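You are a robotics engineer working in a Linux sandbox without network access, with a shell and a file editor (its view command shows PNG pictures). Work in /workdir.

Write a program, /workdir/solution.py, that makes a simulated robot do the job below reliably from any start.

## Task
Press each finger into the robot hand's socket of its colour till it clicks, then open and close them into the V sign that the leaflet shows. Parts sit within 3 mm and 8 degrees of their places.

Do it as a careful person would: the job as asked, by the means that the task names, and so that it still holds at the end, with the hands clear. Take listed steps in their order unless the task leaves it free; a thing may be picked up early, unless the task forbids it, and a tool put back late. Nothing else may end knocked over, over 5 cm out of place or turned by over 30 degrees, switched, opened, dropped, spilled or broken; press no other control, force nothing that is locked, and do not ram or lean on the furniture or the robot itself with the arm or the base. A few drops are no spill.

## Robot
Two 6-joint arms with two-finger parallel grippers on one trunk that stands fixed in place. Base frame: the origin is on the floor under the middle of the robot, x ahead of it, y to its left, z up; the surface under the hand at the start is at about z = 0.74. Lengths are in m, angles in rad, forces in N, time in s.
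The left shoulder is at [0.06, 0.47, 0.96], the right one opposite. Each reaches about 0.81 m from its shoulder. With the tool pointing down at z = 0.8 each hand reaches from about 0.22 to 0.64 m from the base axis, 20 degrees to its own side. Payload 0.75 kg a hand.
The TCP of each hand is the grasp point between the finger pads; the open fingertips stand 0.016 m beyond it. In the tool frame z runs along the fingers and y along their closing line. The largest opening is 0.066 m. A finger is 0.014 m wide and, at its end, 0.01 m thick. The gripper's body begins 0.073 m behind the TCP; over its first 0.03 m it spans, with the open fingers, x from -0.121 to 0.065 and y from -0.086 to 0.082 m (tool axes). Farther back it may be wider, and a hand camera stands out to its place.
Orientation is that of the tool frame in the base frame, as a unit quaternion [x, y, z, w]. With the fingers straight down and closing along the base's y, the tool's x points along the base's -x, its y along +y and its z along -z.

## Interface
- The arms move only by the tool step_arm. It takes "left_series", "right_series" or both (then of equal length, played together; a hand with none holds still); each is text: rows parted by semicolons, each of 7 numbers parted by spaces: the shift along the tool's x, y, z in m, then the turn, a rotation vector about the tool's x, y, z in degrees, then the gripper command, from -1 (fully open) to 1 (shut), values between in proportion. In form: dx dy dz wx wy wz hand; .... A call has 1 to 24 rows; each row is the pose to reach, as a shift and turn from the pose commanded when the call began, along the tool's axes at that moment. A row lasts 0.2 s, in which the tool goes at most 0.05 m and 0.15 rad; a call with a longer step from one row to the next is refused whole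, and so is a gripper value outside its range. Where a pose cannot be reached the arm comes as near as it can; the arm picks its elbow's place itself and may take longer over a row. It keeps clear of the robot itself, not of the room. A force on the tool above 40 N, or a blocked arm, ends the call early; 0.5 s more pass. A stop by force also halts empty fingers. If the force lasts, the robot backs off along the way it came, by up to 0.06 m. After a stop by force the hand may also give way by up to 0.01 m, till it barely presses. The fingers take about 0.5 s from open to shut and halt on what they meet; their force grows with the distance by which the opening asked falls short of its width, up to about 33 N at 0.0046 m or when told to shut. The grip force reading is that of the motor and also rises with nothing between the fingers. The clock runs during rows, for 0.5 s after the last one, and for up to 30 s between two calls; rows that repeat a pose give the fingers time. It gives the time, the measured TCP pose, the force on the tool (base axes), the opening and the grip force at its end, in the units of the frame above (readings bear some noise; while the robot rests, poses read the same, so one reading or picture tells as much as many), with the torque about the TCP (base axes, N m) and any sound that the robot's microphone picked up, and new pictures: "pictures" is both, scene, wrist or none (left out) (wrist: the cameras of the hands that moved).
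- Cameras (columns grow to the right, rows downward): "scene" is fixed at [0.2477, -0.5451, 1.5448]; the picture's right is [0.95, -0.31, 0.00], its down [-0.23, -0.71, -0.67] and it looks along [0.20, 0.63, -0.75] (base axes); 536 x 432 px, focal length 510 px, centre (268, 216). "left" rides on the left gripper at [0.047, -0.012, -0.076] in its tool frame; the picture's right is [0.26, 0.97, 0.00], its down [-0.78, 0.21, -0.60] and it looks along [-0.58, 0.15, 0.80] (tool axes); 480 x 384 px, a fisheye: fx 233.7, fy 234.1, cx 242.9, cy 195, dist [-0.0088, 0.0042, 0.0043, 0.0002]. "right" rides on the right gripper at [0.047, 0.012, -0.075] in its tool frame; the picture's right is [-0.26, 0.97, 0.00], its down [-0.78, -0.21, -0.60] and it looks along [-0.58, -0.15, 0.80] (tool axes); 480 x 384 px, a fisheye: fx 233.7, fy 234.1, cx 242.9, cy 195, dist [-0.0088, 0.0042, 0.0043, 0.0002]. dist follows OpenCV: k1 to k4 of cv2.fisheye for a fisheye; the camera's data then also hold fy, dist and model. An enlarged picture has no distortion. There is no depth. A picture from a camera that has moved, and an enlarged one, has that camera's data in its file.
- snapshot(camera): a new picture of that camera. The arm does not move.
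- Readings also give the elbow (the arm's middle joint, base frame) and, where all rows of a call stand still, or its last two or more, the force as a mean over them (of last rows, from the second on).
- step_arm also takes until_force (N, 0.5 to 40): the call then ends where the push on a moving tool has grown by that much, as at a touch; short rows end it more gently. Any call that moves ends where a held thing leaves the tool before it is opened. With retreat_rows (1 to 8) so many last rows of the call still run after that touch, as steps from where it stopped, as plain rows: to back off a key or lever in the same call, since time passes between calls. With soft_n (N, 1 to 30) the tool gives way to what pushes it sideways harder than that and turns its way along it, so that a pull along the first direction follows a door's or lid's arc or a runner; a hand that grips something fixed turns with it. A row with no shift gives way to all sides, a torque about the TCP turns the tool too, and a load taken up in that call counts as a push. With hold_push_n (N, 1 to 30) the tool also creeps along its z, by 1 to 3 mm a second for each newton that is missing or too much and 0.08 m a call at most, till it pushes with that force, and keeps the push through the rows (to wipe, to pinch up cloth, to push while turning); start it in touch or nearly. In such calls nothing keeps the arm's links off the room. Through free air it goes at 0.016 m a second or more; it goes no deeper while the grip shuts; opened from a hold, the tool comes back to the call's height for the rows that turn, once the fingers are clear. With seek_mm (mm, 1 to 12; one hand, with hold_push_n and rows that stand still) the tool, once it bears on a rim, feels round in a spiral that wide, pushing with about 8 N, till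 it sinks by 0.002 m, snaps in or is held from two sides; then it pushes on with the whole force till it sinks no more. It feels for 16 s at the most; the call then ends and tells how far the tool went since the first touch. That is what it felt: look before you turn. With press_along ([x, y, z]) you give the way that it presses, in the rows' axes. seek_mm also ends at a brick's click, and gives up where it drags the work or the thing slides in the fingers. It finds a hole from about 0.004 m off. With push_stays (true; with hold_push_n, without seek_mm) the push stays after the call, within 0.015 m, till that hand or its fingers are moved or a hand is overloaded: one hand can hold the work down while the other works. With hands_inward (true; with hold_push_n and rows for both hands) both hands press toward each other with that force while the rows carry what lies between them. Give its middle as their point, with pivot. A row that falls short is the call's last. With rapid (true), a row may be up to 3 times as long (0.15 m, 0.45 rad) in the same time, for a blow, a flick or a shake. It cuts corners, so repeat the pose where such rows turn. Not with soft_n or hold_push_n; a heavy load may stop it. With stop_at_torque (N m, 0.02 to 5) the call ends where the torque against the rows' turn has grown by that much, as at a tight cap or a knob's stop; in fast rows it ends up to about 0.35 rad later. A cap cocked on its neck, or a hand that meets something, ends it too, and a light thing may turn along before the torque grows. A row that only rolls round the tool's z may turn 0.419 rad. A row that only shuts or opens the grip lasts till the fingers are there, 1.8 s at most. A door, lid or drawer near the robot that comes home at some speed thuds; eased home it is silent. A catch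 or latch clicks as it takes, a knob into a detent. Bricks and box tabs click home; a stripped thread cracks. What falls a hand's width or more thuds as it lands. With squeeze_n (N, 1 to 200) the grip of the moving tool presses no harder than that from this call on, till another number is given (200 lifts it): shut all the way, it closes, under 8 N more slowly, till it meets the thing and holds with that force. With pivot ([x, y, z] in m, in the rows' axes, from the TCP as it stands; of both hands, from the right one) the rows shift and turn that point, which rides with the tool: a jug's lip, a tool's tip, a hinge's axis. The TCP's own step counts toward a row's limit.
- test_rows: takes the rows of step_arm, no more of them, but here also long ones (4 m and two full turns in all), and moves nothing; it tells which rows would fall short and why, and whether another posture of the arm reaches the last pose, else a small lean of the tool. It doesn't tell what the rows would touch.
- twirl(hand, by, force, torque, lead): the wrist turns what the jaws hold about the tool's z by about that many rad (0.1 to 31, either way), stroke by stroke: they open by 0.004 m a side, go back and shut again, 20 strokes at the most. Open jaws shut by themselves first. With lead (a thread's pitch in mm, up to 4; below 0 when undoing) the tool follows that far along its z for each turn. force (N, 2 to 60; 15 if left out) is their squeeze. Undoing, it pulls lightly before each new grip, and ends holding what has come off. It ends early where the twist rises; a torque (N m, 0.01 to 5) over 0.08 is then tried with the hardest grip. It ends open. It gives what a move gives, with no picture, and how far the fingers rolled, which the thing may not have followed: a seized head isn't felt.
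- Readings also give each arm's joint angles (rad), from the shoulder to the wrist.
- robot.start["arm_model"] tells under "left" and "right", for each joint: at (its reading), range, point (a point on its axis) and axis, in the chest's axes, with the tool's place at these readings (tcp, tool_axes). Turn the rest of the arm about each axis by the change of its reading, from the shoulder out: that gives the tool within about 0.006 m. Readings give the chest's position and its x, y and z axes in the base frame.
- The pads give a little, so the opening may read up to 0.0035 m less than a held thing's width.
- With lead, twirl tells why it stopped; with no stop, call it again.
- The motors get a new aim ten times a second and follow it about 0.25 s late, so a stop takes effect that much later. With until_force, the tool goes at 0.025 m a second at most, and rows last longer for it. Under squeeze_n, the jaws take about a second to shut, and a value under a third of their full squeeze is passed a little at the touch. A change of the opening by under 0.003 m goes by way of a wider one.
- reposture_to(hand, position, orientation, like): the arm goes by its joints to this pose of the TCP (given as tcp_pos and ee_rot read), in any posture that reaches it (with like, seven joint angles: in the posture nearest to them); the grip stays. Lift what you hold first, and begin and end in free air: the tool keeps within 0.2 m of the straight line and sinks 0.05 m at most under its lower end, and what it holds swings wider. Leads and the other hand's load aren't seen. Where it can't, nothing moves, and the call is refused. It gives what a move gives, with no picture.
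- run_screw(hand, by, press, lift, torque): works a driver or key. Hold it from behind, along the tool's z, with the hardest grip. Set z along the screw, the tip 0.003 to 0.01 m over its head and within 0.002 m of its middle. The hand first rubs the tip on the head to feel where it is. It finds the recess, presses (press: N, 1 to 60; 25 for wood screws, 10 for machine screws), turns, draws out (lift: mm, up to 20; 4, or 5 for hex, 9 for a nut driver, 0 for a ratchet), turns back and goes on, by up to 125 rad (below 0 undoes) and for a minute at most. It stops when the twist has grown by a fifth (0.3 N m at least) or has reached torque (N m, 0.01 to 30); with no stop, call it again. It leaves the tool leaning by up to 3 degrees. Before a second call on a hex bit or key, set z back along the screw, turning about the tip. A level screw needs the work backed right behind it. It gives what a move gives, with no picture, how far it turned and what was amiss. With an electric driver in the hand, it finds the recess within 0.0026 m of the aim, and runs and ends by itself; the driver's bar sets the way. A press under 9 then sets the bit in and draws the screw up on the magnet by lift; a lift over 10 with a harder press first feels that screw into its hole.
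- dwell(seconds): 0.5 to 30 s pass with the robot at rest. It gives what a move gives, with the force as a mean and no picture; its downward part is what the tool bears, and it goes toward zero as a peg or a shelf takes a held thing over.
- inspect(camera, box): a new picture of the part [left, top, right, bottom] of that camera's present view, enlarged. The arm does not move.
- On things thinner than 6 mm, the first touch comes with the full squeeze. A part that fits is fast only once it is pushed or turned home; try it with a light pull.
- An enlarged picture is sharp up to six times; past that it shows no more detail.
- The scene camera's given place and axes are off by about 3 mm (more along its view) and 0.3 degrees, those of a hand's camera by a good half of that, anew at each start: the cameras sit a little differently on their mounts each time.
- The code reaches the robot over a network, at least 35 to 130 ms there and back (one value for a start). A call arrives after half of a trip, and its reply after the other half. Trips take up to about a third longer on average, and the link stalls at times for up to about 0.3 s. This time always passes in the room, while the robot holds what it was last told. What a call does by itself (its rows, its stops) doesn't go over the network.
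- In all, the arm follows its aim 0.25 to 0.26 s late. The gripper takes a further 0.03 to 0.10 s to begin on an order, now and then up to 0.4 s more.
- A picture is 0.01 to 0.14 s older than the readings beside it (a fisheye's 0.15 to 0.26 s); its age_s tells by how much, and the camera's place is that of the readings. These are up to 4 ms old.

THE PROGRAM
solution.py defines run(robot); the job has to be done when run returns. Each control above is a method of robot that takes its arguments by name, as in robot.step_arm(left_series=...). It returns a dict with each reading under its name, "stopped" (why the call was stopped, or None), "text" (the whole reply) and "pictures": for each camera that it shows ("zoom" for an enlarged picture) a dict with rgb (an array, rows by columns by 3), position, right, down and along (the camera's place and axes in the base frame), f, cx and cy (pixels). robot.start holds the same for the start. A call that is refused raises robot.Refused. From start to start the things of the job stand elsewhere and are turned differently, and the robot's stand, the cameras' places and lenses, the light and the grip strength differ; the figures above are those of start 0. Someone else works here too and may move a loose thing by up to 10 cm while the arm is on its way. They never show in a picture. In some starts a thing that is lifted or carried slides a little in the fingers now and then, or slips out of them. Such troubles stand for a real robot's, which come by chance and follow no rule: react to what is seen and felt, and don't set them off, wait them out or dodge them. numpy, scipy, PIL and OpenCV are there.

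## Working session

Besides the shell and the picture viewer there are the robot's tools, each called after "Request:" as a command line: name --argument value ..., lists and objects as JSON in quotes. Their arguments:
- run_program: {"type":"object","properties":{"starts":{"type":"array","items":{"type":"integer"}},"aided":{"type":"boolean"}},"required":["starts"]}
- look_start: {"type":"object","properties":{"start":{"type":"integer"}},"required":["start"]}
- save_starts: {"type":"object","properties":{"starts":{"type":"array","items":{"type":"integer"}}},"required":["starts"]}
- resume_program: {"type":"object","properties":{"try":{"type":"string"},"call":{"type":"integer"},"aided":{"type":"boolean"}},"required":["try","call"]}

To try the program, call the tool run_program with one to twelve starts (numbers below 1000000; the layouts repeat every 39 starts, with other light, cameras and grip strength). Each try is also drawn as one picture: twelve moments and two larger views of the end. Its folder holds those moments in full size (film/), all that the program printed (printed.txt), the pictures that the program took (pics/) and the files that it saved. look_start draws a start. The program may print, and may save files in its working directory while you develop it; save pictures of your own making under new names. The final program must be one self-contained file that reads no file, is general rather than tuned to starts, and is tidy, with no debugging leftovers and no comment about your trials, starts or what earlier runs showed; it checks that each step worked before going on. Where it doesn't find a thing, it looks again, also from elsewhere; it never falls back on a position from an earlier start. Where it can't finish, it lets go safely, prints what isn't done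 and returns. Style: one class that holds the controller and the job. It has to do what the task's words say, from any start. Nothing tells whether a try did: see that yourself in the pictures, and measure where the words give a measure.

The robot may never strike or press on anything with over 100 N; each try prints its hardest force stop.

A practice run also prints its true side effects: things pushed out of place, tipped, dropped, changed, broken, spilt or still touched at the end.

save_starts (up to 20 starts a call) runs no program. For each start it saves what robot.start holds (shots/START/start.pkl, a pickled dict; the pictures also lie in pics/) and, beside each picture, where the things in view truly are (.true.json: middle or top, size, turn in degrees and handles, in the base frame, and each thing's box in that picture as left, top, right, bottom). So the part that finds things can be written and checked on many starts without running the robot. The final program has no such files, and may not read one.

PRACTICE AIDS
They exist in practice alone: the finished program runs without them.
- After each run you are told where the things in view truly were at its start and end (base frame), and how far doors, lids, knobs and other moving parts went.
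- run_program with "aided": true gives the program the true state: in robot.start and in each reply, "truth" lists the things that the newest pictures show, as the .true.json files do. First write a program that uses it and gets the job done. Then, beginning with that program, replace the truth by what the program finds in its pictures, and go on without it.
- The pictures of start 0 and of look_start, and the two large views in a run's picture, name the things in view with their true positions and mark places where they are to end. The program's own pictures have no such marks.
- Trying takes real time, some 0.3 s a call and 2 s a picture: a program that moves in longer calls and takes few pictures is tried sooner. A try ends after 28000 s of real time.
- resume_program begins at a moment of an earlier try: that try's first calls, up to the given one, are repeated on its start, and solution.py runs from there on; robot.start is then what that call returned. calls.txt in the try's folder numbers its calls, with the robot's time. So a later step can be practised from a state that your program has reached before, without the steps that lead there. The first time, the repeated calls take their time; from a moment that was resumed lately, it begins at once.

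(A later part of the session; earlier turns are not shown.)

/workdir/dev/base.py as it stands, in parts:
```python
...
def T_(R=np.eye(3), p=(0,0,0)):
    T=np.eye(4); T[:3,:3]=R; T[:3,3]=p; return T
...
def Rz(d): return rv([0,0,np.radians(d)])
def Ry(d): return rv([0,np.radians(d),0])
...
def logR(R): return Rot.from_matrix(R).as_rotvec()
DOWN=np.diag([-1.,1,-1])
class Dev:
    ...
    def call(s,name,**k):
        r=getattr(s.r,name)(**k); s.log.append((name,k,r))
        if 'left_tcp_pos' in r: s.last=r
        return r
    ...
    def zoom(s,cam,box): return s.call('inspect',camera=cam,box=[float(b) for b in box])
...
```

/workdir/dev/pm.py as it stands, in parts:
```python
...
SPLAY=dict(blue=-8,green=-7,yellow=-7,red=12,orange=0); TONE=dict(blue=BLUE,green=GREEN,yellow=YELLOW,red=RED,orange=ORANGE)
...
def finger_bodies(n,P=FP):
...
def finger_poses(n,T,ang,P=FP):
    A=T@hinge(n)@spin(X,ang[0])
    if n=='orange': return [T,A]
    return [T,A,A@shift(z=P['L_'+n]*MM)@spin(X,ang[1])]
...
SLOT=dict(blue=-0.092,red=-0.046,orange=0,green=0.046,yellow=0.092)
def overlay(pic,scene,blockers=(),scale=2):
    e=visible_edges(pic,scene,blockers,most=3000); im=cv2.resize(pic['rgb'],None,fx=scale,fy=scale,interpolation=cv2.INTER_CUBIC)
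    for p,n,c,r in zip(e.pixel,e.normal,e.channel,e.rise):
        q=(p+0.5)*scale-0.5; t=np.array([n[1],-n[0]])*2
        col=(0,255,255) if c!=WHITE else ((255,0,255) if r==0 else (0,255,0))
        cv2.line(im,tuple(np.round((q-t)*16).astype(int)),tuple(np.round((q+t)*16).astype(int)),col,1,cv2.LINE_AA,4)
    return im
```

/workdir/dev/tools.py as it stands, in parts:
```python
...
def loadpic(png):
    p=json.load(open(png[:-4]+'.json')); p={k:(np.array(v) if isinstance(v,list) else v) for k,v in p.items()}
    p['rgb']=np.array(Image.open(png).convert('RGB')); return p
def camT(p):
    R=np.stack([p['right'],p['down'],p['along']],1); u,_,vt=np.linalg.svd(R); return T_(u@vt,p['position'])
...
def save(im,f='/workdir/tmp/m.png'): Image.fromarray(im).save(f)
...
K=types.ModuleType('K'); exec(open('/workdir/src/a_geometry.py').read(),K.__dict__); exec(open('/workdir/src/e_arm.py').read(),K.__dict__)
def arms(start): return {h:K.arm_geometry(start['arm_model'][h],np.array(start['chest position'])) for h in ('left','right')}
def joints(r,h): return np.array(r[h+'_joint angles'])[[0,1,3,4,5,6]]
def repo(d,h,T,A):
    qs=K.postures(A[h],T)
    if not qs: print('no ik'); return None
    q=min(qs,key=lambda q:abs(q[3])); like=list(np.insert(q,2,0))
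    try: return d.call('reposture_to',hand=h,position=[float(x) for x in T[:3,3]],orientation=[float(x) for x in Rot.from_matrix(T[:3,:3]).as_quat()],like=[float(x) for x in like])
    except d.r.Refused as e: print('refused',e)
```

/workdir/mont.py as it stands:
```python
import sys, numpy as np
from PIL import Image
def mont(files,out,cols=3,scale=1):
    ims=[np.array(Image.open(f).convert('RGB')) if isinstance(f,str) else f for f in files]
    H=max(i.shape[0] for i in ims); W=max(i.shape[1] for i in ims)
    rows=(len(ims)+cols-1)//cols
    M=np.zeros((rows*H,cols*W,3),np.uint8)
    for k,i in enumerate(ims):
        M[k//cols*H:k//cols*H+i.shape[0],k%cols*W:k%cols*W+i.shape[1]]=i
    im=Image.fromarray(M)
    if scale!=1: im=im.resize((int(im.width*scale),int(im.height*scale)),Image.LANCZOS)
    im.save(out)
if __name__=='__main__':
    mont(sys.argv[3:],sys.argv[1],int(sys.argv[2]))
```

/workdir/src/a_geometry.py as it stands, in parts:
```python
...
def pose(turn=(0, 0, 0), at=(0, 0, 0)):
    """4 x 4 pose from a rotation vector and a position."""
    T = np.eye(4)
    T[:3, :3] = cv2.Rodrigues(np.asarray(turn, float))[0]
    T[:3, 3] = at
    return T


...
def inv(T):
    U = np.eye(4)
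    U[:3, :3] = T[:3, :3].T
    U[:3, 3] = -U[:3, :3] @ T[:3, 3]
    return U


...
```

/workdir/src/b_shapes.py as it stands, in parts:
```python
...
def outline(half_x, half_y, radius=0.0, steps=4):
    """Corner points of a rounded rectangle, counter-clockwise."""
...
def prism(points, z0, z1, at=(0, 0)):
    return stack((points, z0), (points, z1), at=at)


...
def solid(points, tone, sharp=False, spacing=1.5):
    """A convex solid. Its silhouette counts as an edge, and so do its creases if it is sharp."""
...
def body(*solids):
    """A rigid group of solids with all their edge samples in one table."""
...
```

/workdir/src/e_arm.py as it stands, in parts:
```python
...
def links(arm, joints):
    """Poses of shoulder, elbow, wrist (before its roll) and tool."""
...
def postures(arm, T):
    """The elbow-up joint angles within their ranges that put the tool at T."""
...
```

View /workdir/tmp/m.png

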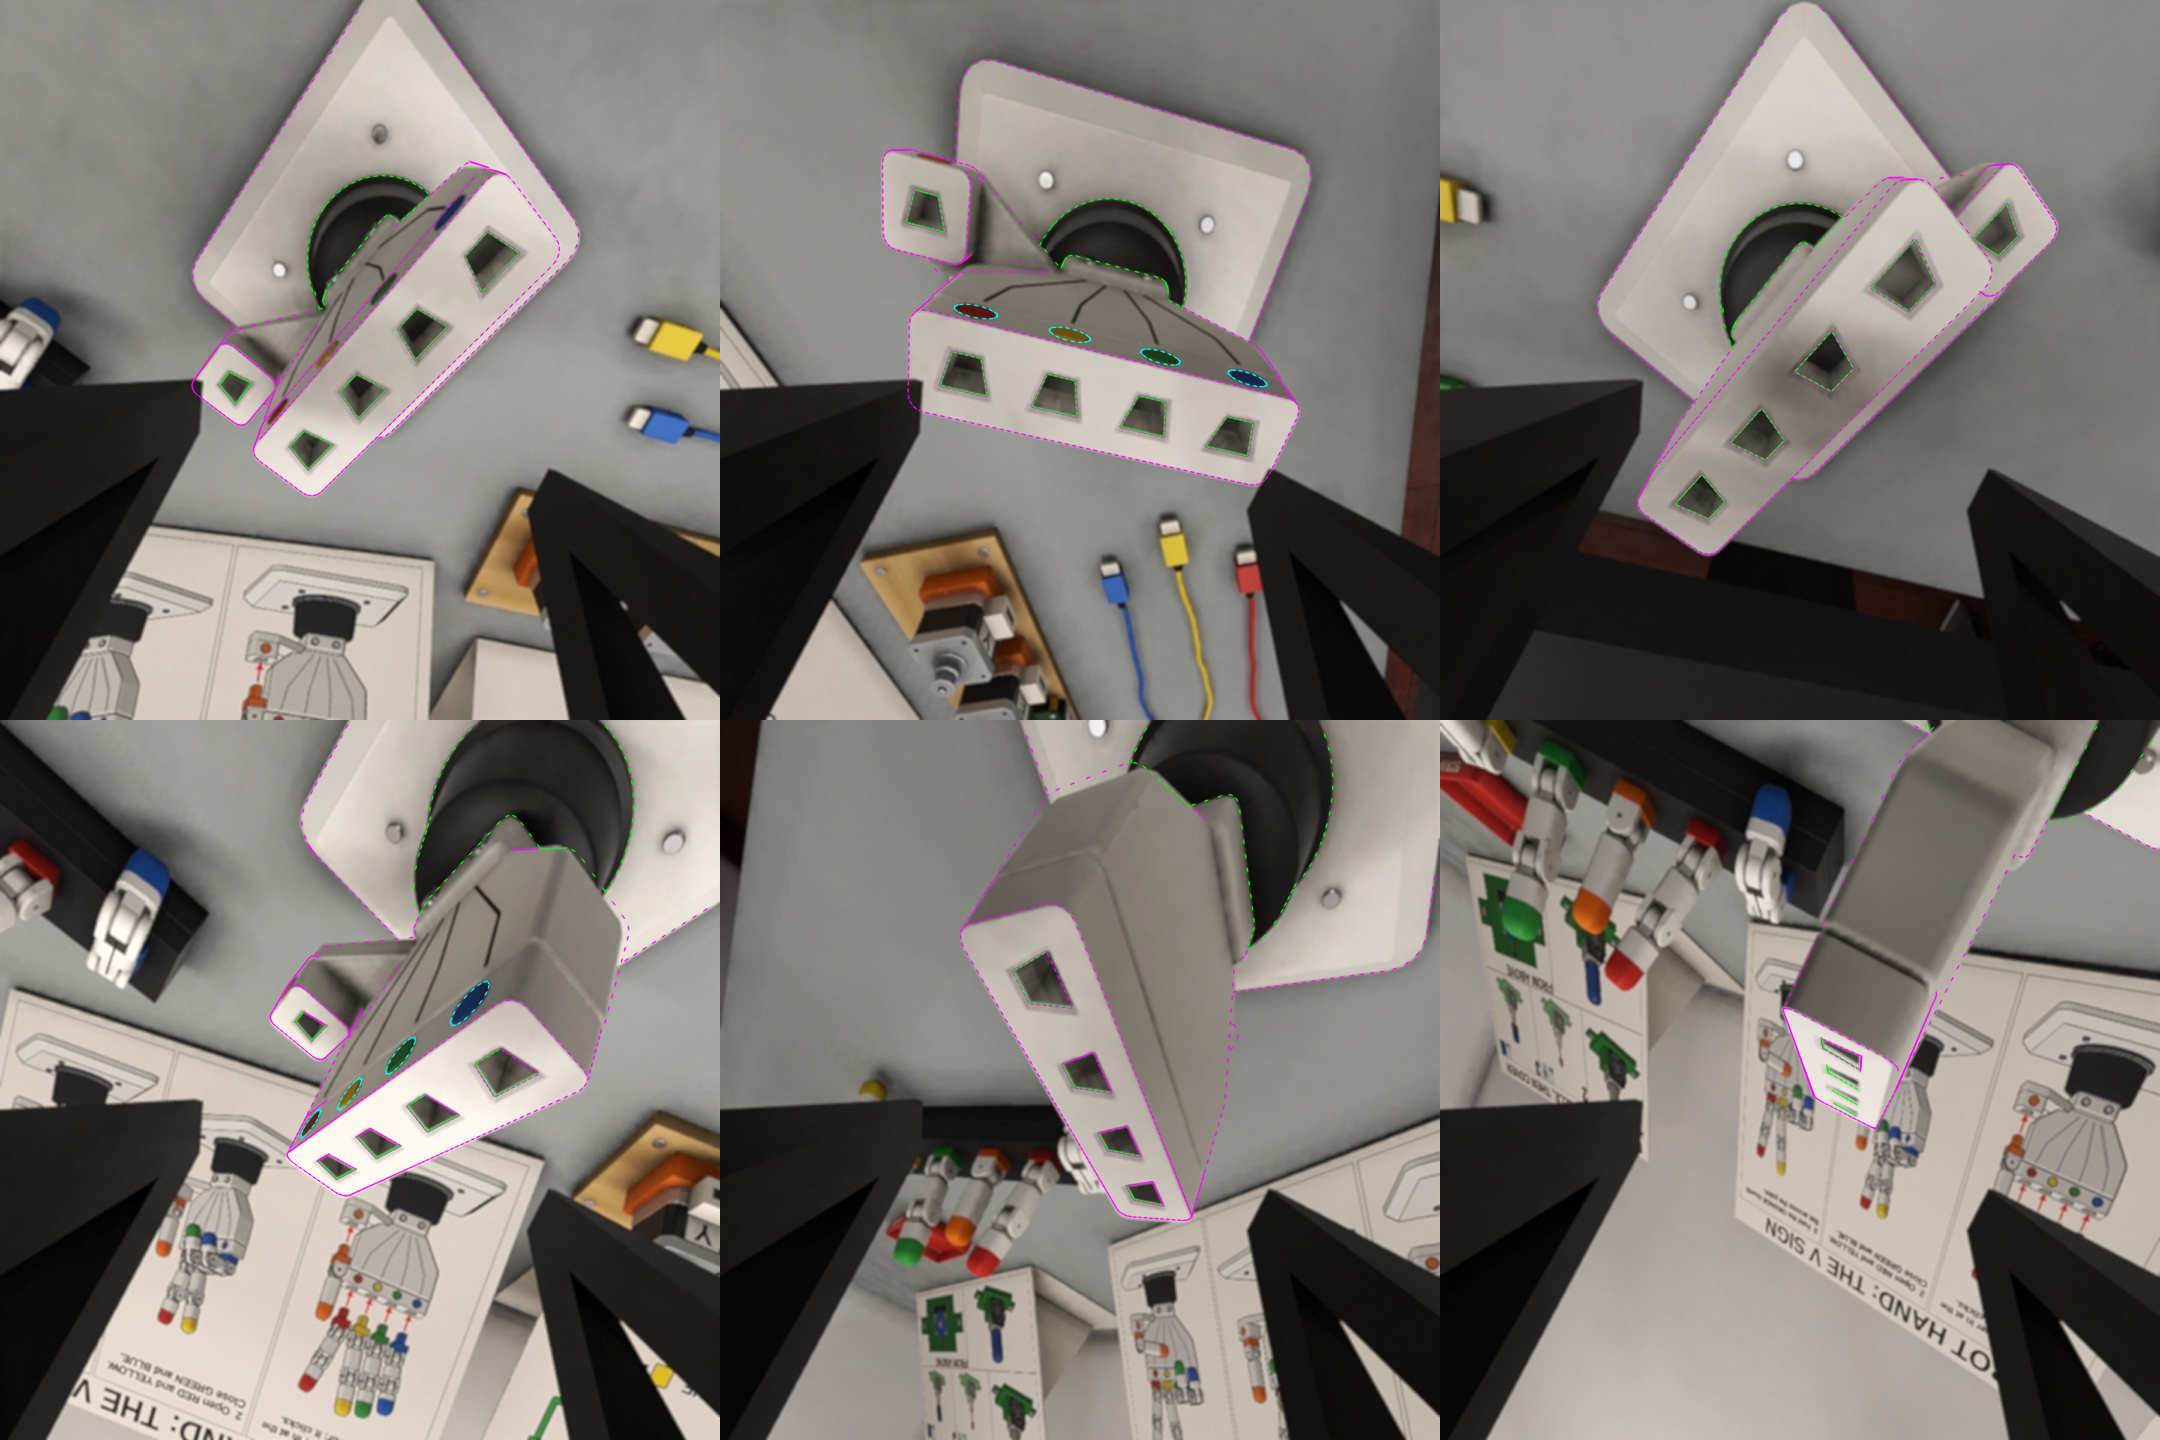

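```bash
cd /workdir && python3 - <<'EOF'
import json
d=json.load(open('/workdir/shots/22/pics/000_scene.true.json'))
for t in d['things']: print({k:v for k,v in t.items() if k not in('box','shut_open','moves')})
EOF
cat > dev/fit_fing.py <<'EOF'
from ba import *
fs=sorted(glob.glob('/workdir/runs/008_start22/pics/*zoom.png'))[9:17]
W=T_(Rz(-119),[0.394,-0.189,0.776])
P=dict(pm.FP)
N=['blue','red','orange','green','yellow']
for n in N:
    for k in 'dx dy rx ry rz'.split(): P[k+n]=0.0
    P['a'+n]=P['b'+n]=85. if n in('blue','yellow') else 0.
    P['s'+n]=pm.SPLAY[n]
P['rxblue']=P['rxyellow']=3.
P.update(rw=25,rl=115,ro=8,dyblue=-0.3,dyyellow=-0.3)
def mk(P):
    B={'rack':pm.body(pm.solid(pm.prism(pm.outline(P['rl'],P['rw']),-36,0,at=(0,P['ro'])),pm.BLACK,False,3))}
    for n in N:
        pm.SPLAY[n]=P['s'+n]
        for i,b in enumerate(pm.finger_bodies(n,P)): B[n,i]=b
    return B
def layout(P):
    Ts=[np.eye(4)]
    for n in N:
        pm.SPLAY[n]=P['s'+n]
        T=pm.pose(np.radians([P['rx'+n],P['ry'+n],P['rz'+n]]),[pm.SLOT[n]+P['dx'+n]/1000,P['dy'+n]/1000,0])
        Ts+=pm.finger_poses(n,T,(P['a'+n],P['b'+n]),P)
    return Ts
if __name__=='__main__':
  B=mk(P); keys=list(B); views=[]
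  for f in fs:
    pic=loadpic(f); C=inv(camT(pic))@W
    tcp=np.array([0,0,0.1]); 
    def poses(x,P=P,C=C):
        G=T_(p=tcp)@pm.pose(x[:3],x[3:])@T_(p=-tcp)@C
        return [G@T for T in layout(P)]
    sp=np.array([.05]*3+[.006]*3)
    bd=lambda x:list(zip(B.values(),poses(x)))
    r=pm.fit([(pic,bd,())],sp,span=45)
    r=pm.fit([(pic,bd,())],sp,start=r.x)
    print(f[-12:],np.degrees(r.x[:3]).round(1),(r.x[3:]*1000).round(1),round(r.share,2))
    views.append(dict(pic=pic,x=r.x,spread=sp,poses=poses,keys=keys))
  pickle.dump([(v['x']) for v in views],open('/workdir/tmp/fx.pkl','wb'))
  mont([pm.overlay(v['pic'],list(zip(B.values(),v['poses'](v['x']))),scale=1.5) for v in [views[i] for i in (0,1,2,3,4,6)]],'/workdir/tmp/m.png',3,1)
EOF
cd dev && time python3 fit_fing.py
```

```text
{'name': 'printed robot hand', 'centre': [0.338, 0.065, 0.818], 'size': [0.152, 0.136, 0.156], 'yaw': -27.0, 'tilt': 0, 'foot_top_z': [0.74, 0.896]}
{'name': 'printed index finger', 'centre': [0.417, -0.149, 0.78], 'size': [0.019, 0.018, 0.036], 'yaw': -119.0, 'tilt': 0, 'foot_top_z': [0.762, 0.798]}
{'name': 'printed long finger', 'centre': [0.349, -0.269, 0.78], 'size': [0.019, 0.018, 0.036], 'yaw': -119.0, 'tilt': 3, 'foot_top_z': [0.762, 0.799]}
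{'name': 'printed ring finger', 'centre': [0.372, -0.229, 0.78], 'size': [0.019, 0.018, 0.036], 'yaw': -119.0, 'tilt': 0, 'foot_top_z': [0.762, 0.798]}
{'name': 'printed little finger', 'centre': [0.439, -0.108, 0.78], 'size': [0.019, 0.018, 0.036], 'yaw': -119.0, 'tilt': 3, 'foot_top_z': [0.762, 0.799]}
{'name': 'printed thumb', 'centre': [0.394, -0.189, 0.78], 'size': [0.018, 0.019, 0.036], 'yaw': -119.0, 'tilt': 0, 'foot_top_z': [0.762, 0.798]}
{'name': 'ring finger tip', 'centre': [0.376, -0.223, 0.852], 'axis': [-0.48, -0.87, 0.12], 'pivot': [0.374, -0.224, 0.835], 'now': 0.0}
{'name': 'index finger tip', 'centre': [0.411, -0.159, 0.85], 'axis': [-0.48, -0.85, -0.21], 'pivot': [0.413, -0.156, 0.833], 'now': 0.0}
{'name': 'little finger link', 'centre': [0.424, -0.099, 0.795], 'axis': [-0.49, -0.86, 0.14], 'pivot': [0.438, -0.108, 0.794], 'now': 85.0}
{'name': 'little finger tip', 'centre': [0.406, -0.092, 0.782], 'axis': [-0.49, -0.86, 0.14], 'pivot': [0.409, -0.091, 0.796], 'now': 85.0}
{'name': 'thumb tip', 'centre': [0.394, -0.189, 0.82], 'axis': [-0.87, 0.49, 0.0], 'pivot': [0.394, -0.189, 0.794], 'now': 0.0}
{'name': 'index finger link', 'centre': [0.415, -0.152, 0.814], 'axis': [-0.48, -0.85, -0.21], 'pivot': [0.417, -0.149, 0.794], 'now': 0.0}
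{'name': 'ring finger link', 'centre': [0.373, -0.227, 0.814], 'axis': [-0.48, -0.87, 0.12], 'pivot': [0.372, -0.229, 0.794], 'now': 0.0}
{'name': 'long finger link', 'centre': [0.329, -0.257, 0.795], 'axis': [-0.49, -0.86, 0.12], 'pivot': [0.348, -0.268, 0.794], 'now': 85.0}
{'name': 'yellow plug', 'centre': [0.331, 0.227, 0.746], 'size': [0.015, 0.013, 0.041], 'yaw': 180.0, 'tilt': 90, 'foot_top_z': [0.74, 0.753]}
{'name': 'long finger tip', 'centre': [0.306, -0.247, 0.777], 'axis': [-0.49, -0.86, 0.12], 'pivot': [0.309, -0.246, 0.796], 'now': 85.0}
081_zoom.png [2.  1.2 0.2] [ 0.7 -3.9 -7.3] 0.59
087_zoom.png [-1.7 -0.4  0.7] [-2.5 -1.5 -4.5] 0.27
093_zoom.png [ 1.3 -2.6 -1.3] [  2.7 -11.9  -3.2] 0.27
099_zoom.png [ 3.7 -0.9 -1.4] [-4.6 -2.8 -4.9] 0.38
109_zoom.png [ 3.  -1.2 -1. ] [-5.4  1.7 -9.1] 0.7
115_zoom.png [ 0.8 -1.5 -1.5] [-4.   2.1 -3.2] 0.45
121_zoom.png [-2.   1.6  0.7] [ 4.3  2.  -3.1] 0.52
126_zoom.png [2.9 2.1 0.2] [ 0.3 -0.4 -3.6] 0.76
real	0m9.753s
user	0m8.713s
sys	0m1.217s
```

View /workdir/tmp/m.png

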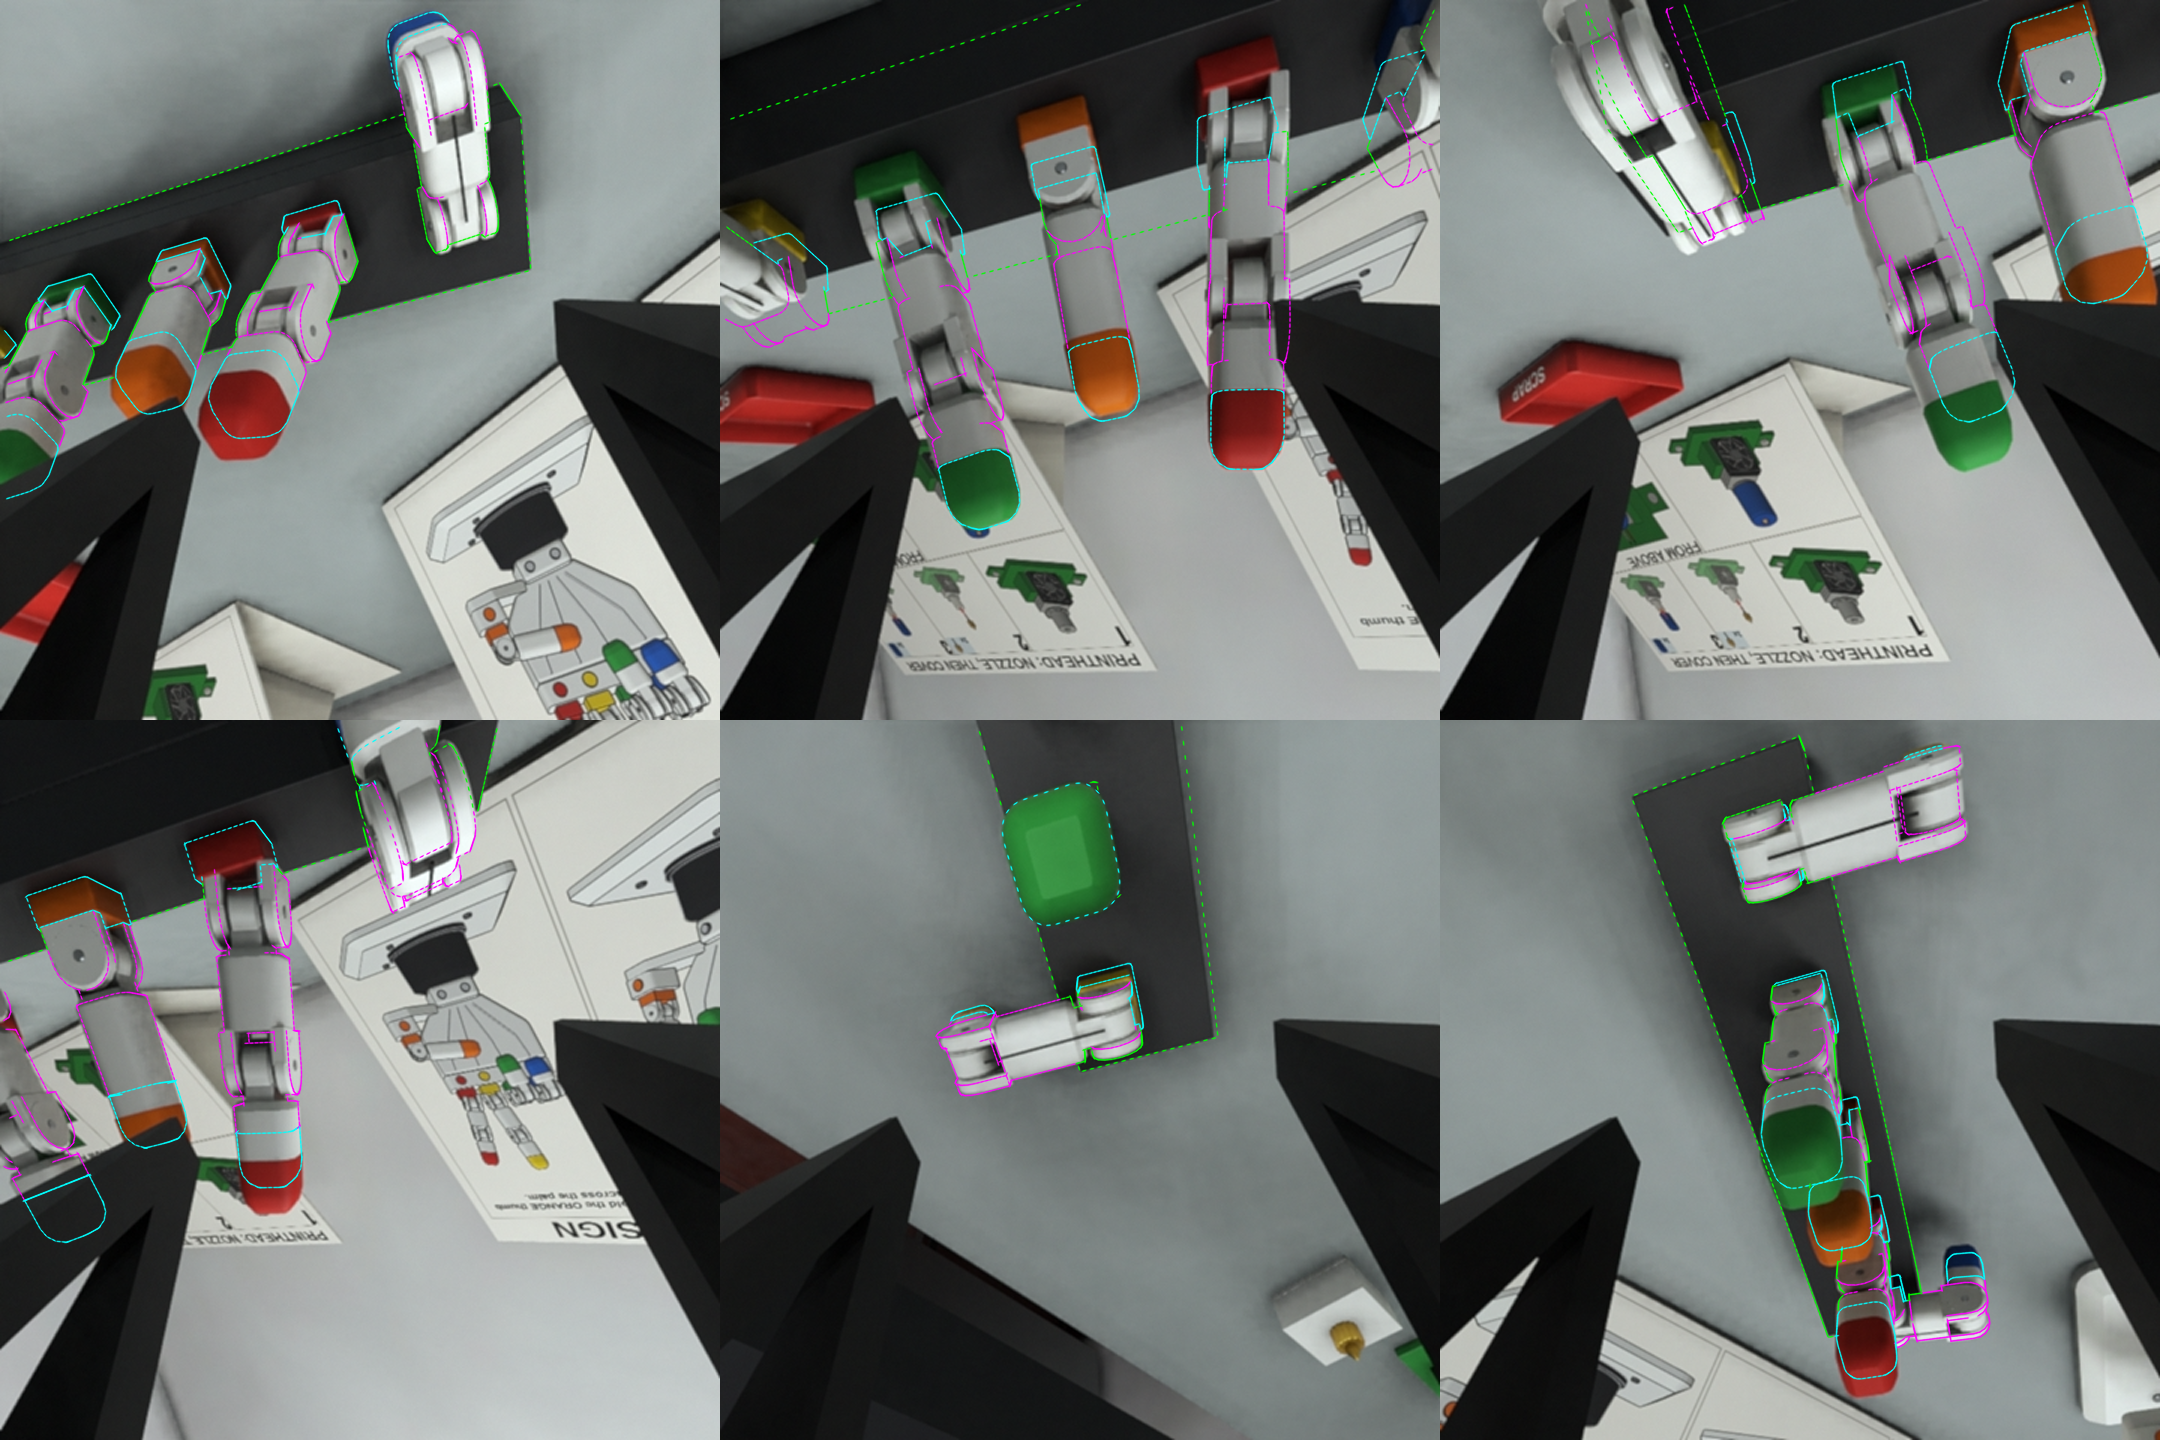

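```bash
cd /workdir/dev && cat > fit_fing2.py <<'EOF'
from fit_fing import *
for n in N: P['T_'+n]+=7
P['cap']=16
fs=[(f,W) for f in fs]+[(f,T_(Rz(-61),[0.51,-0.261,0.776])) for f in sorted(glob.glob('/workdir/runs/007_start28/pics/*zoom.png')) if json.load(open(f[:-4]+'.json'))['position'][2]<1.2 and Image.open(f).size==(480,480)]
print(len(fs))
def wedge(w):
    out=[]
    for s in (1,-1):
        out.append(pm.solid([[a*x,s*(w/2+y),z] for x,y,z in ((6,0,16),(6,3,16),(27,5,-42),(27,27,-42),(27,5,-75),(27,27,-75)) for a in (1,-1)],pm.BLACK))
    return pm.body(*out)
log=pickle.load(open('/workdir/runs/008_start22/log.pkl','rb'))
r=[r for n,k,r in log if n=='inspect'][-1]; r0=[r for n,k,r in log if n=='step_arm'][-2]
B=mk(P); keys=list(B); views=[]
st=log[0][2]; Ttool=T_(Rot.from_quat(st['right_ee_rot']).as_matrix(),st['right_tcp_pos']); CT=inv(camT(st['pictures']['right']))@Ttool
for f,Wf in fs:
    pic=loadpic(f); C=inv(camT(pic))@Wf
    tcp=np.array([0,0,0.1]); 
    def poses(x,P=P,C=C):
        G=T_(p=tcp)@pm.pose(x[:3],x[3:])@T_(p=-tcp)@C
        return [G@T for T in layout(P)]
    sp=np.array([.05]*3+[.006]*3); bl=[(wedge(18 if '126_' in f else 66),CT)]
    bd=lambda x:list(zip(B.values(),poses(x)))
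    r=pm.fit([(pic,bd,bl)],sp,span=55)
    r=pm.fit([(pic,bd,bl)],sp,start=r.x)
    print(f[-12:],np.degrees(r.x[:3]).round(1),(r.x[3:]*1000).round(1),round(r.share,2))
    if r.share>0.4: views.append(dict(pic=pic,x=r.x,spread=sp,poses=poses,keys=keys,blockers=bl))
free=list(pm.FP)+['rw','rl','ro']+[k+n for n in ('blue','yellow') for k in ('dy','rx','a','b')]+['s'+n for n in N if n!='orange']
P=ba(views,P,free,mk,iters=6,reach=(7,6,5,4,3,2.5),sig=2)
B=mk(P); pickle.dump((P,[v['x'] for v in views]),open('/workdir/tmp/fingfit.pkl','wb'))
mont([pm.overlay(v['pic'],list(zip(B.values(),v['poses'](v['x'],P))),v['blockers'],scale=1.5) for v in [views[i] for i in (0,1,2,3,4,6)]],'/workdir/tmp/m.png',3,1)
EOF
time python3 fit_fing2.py
```

```text
15
081_zoom.png [1.9 1.1 0.3] [ 0.8 -4.3 -6.8] 0.7
087_zoom.png [ 3.4 -0.3 -0.6] [-3.5 -3.6 -6.5] 0.6
093_zoom.png [ 3.8 -0.8 -0.6] [-3.5 -3.5 -6.5] 0.6
099_zoom.png [ 2.9 -1.1 -1.3] [-4.3 -3.4 -5.9] 0.61
109_zoom.png [ 1.8 -1.2 -1.3] [-5.  -1.8 -4.7] 0.84
115_zoom.png [ 1.5 -1.4 -1.6] [-5.3 -1.5 -4.3] 0.77
121_zoom.png [-2.2  1.4  0.7] [ 4.4  1.7 -3.2] 0.71
126_zoom.png [1.9 1.8 0.2] [ 1.1 -3.8 -6.5] 0.82
025_zoom.png [-0.   1.  -0.9] [-0.5  1.2 -2.1] 0.68
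026_zoom.png [ 0.9  0.9 -0.6] [-1.   1.1 -0.3] 0.56
033_zoom.png [ 0.1  0.4 -0.4] [ 0.9 -0.1 -0.7] 0.54
034_zoom.png [-0.5  0.8 -0.6] [ 0.3 -0.3 -0.8] 0.48
035_zoom.png [ 0.5  1.1 -0.7] [-0.2  1.3 -0.7] 0.58
042_zoom.png [ 2.   0.  -0.3] [0.7 2.6 2.6] 0.6
043_zoom.png [ 0.1  0.4 -0.6] [ 0.1 -0.1  0.3] 0.62
0 [0.66 0.56 0.56 0.55 0.79 0.72 0.66 0.74 0.65 0.53 0.5  0.46 0.55 0.57 0.56]
1 [0.81 0.79 0.75 0.72 0.91 0.82 0.73 0.79 0.73 0.57 0.75 0.74 0.74 0.7  0.67]
2 [0.89 0.87 0.83 0.77 0.92 0.88 0.8  0.88 0.8  0.68 0.83 0.85 0.84 0.75 0.77]
3 [0.9  0.88 0.84 0.78 0.92 0.89 0.8  0.87 0.84 0.74 0.87 0.88 0.88 0.77 0.79]
4 [0.9  0.89 0.85 0.79 0.92 0.9  0.8  0.87 0.85 0.75 0.89 0.89 0.89 0.8  0.81]
5 [0.9  0.89 0.86 0.79 0.92 0.89 0.8  0.87 0.85 0.75 0.89 0.89 0.88 0.81 0.81]
{'cx': '9.14±0.05', 'cy': '8.90±0.05', 'ch': '8.69±0.26', 'cr': '0.57±0.21', 'kx': '9.19±0.05', 'ki': '4.80±0.09', 'kr': '8.19±0.05', 'lx': '8.88±0.08', 'ly': '8.53±0.21', 'lr': '4.51±0.46', 'l0': '11.11±0.12', 'mx': '9.20±0.04', 'mi': '4.84±0.08', 'mr': '8.14±0.09', 'tx': '8.78±0.04', 'ty': '8.25±0.05', 'tr': '4.72±0.16', 'cap': '17.03±0.10', 'dome': '9.87±0.34', 'top': '4.77±0.18', 'L_blue': '34.30±0.29', 'L_green': '40.22±0.20', 'L_yellow': '45.45±0.28', 'L_red': '39.09±0.19', 'T_blue': '34.94±0.28', 'T_green': '42.09±0.22', 'T_yellow': '44.46±0.70', 'T_red': '43.19±0.20', 'T_orange': '59.23±0.11', 'rw': '24.53±0.06', 'rl': '114.59±0.11', 'ro': '7.86±0.11', 'dyblue': '-0.06±0.26', 'rxblue': '3.78±0.78', 'ablue': '84.96±0.73', 'bblue': '85.27±0.80', 'dyyellow': '-0.16±0.21', 'rxyellow': '2.94±0.72', 'ayellow': '85.58±0.82', 'byellow': '84.86±0.75', 'sblue': '-8.19±0.26', 'sred': '12.04±0.06', 'sgreen': '-6.94±0.07', 'syellow': '-6.90±0.31'}
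real	2m34.978s
user	2m43.197s
sys	0m2.587s
```

View /workdir/tmp/m.png

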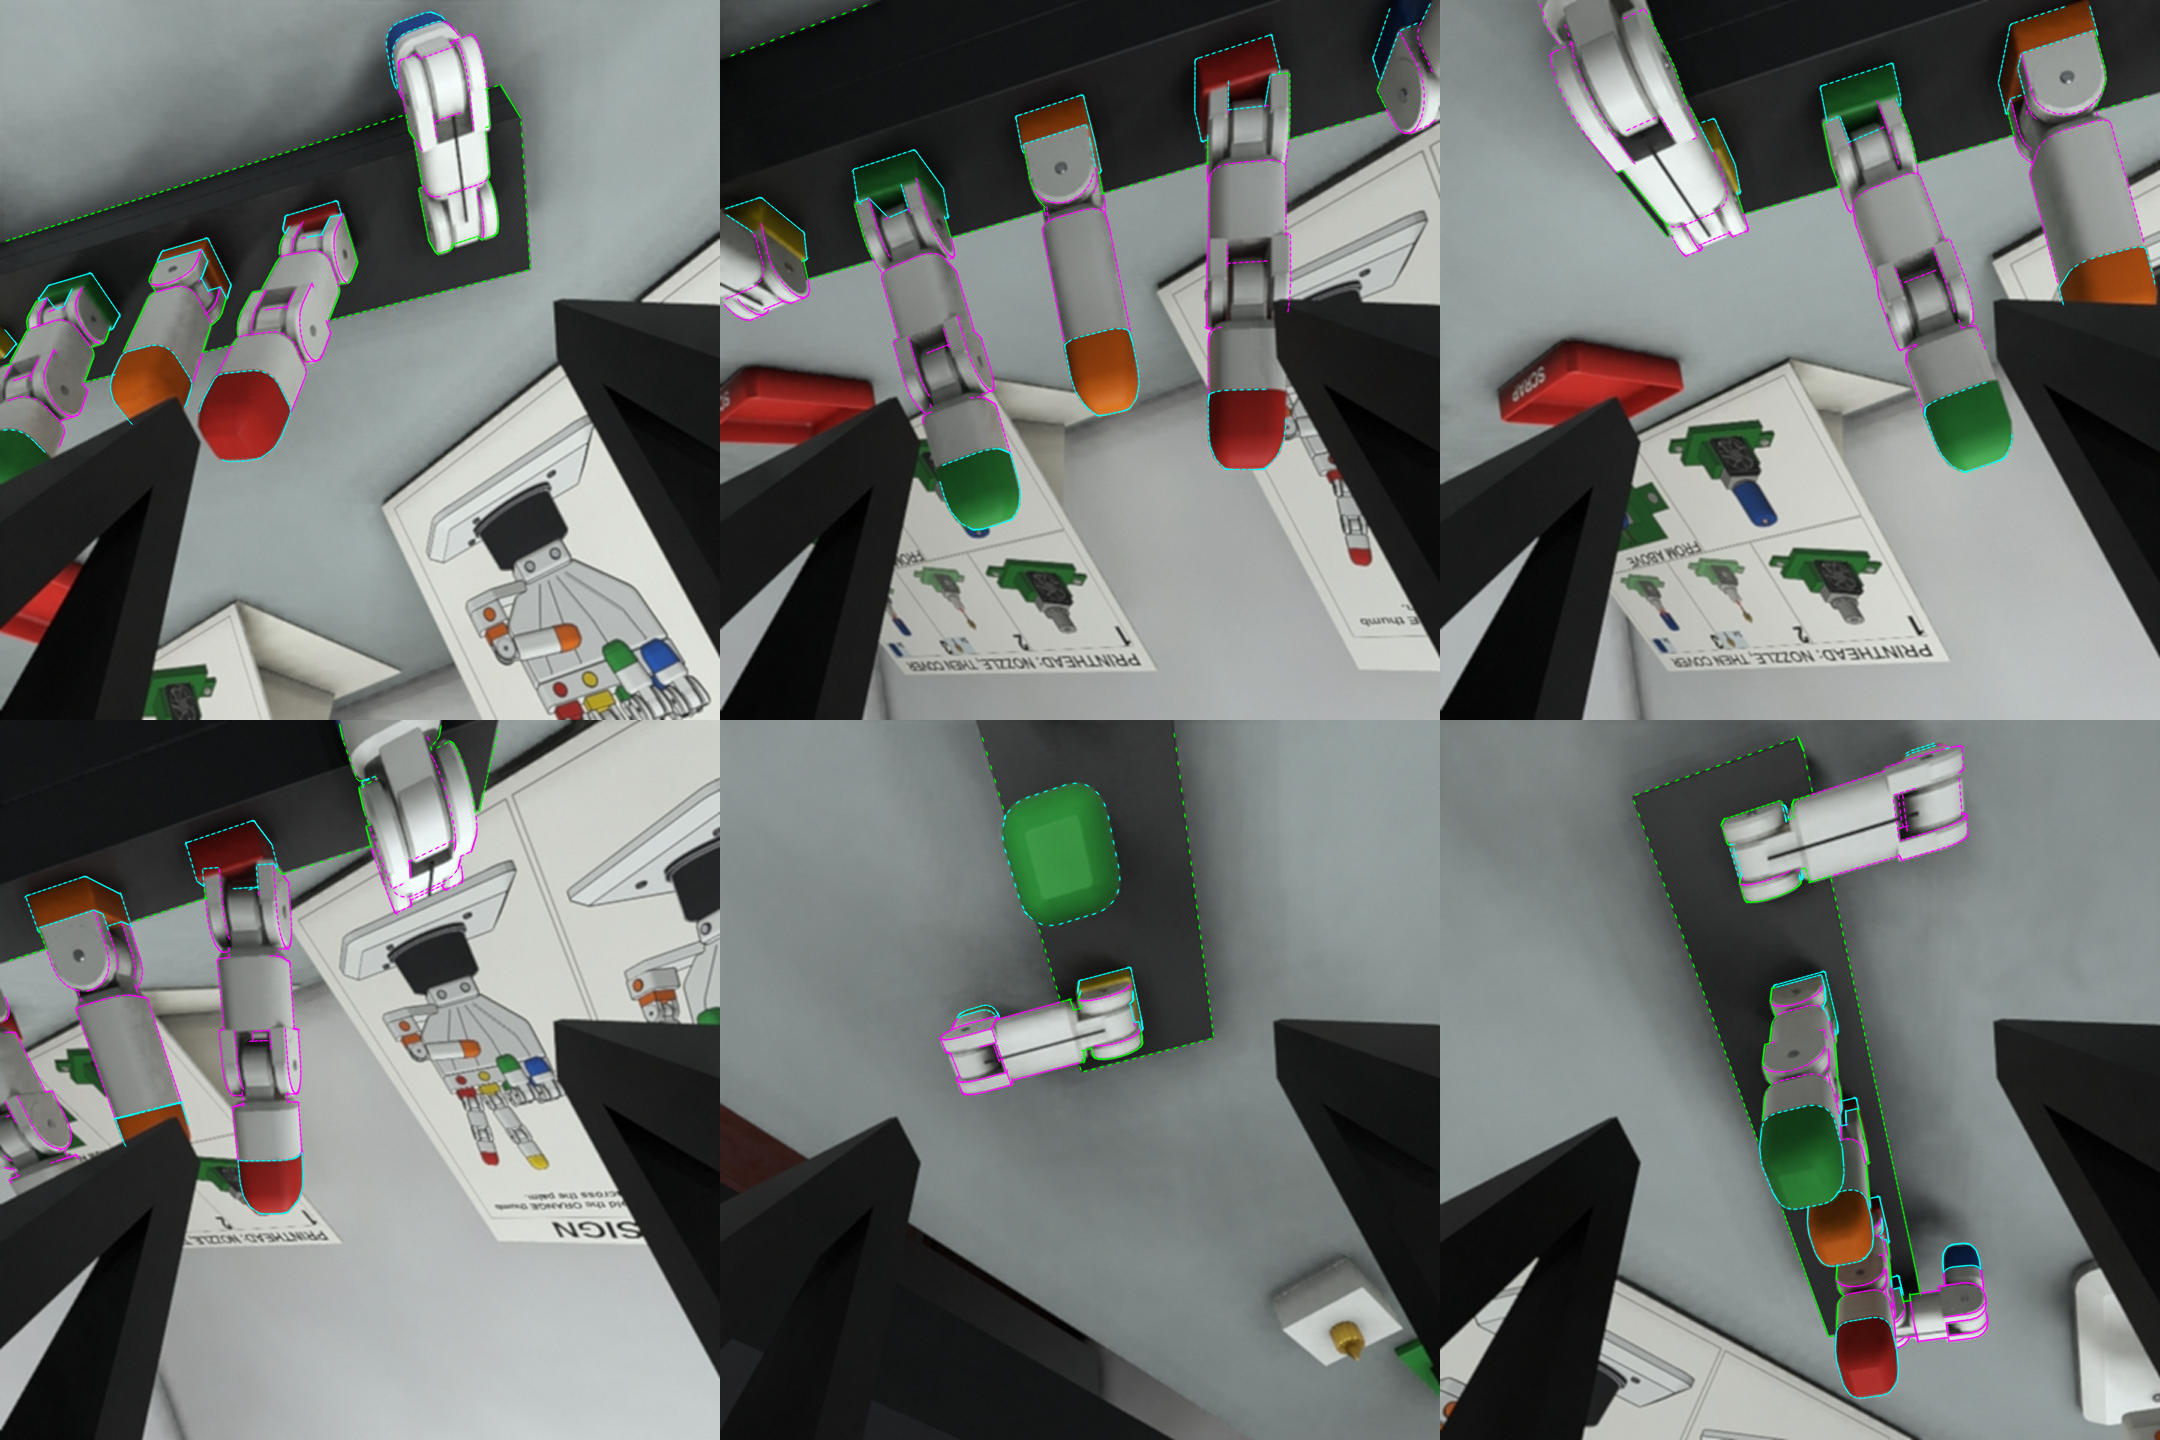

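```bash
cd /workdir && cat > solution.py <<'EOF'
import sys; sys.path.insert(0,'/workdir/dev')
from tools import *
def run(robot):
    d=Dev(robot)
    try: exp(d)
    finally: d.save()
def exp(d):
    A=arms(d.r.start); rng=np.random.default_rng(1); data=[]
    for TL,TR in ((T_(DOWN,[0.40,0.2,1.03]),T_(Rz(40)@Ry(-45)@DOWN,[0.33,-0.25,1.05])),(T_(Rz(-45)@Ry(-50)@Rz(180)@DOWN@Rz(20),[0.42,0.15,1.08]),T_(Rz(60)@DOWN,[0.30,-0.33,0.98]))):
        T={'left':TL,'right':TR}; q={}
        for h in T:
            r=repo(d,h,T[h],A); qm=joints(d.last,h); q[h]=min(K.postures(A[h],T[h]),key=lambda x:abs(x-qm).sum())
            if r is None: return
        q0=dict(q)
        for i in range(45):
            ser={}
            for h in T:
                if i%3==0: qn=q0[h]+rng.uniform(-1,1,6)*np.array([.03,.06,.05,.04,.04,.04])
                else: qn=q[h]+rng.uniform(-1,1,6)*np.array([.008,.03,.02,.008,.015,.008])
                T0=K.links(A[h],q[h])[-1]; rows=[]
                n=4 if i%3==0 else 1
                for k in list(range(1,n+1))+[n]:
                    D=inv(T0)@K.links(A[h],q[h]+(qn-q[h])*k/n)[-1]; rows.append(np.r_[D[:3,3],np.degrees(logR(D[:3,:3])),-1])
                ser[h+'_series']='; '.join(' '.join('%.6f'%x for x in r) for r in rows); q[h]=qn
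            d.call('step_arm',**ser); a={h:joints(d.last,h) for h in T}
            if i%2: d.call('dwell',seconds=1.0)
            data.append({h:(q[h],a[h],joints(d.last,h),d.last[h+'_force']+d.last[h+'_moment'],i) for h in T})
    pickle.dump(data,open('data.pkl','wb'))
EOF
```

```text
(no output)
```

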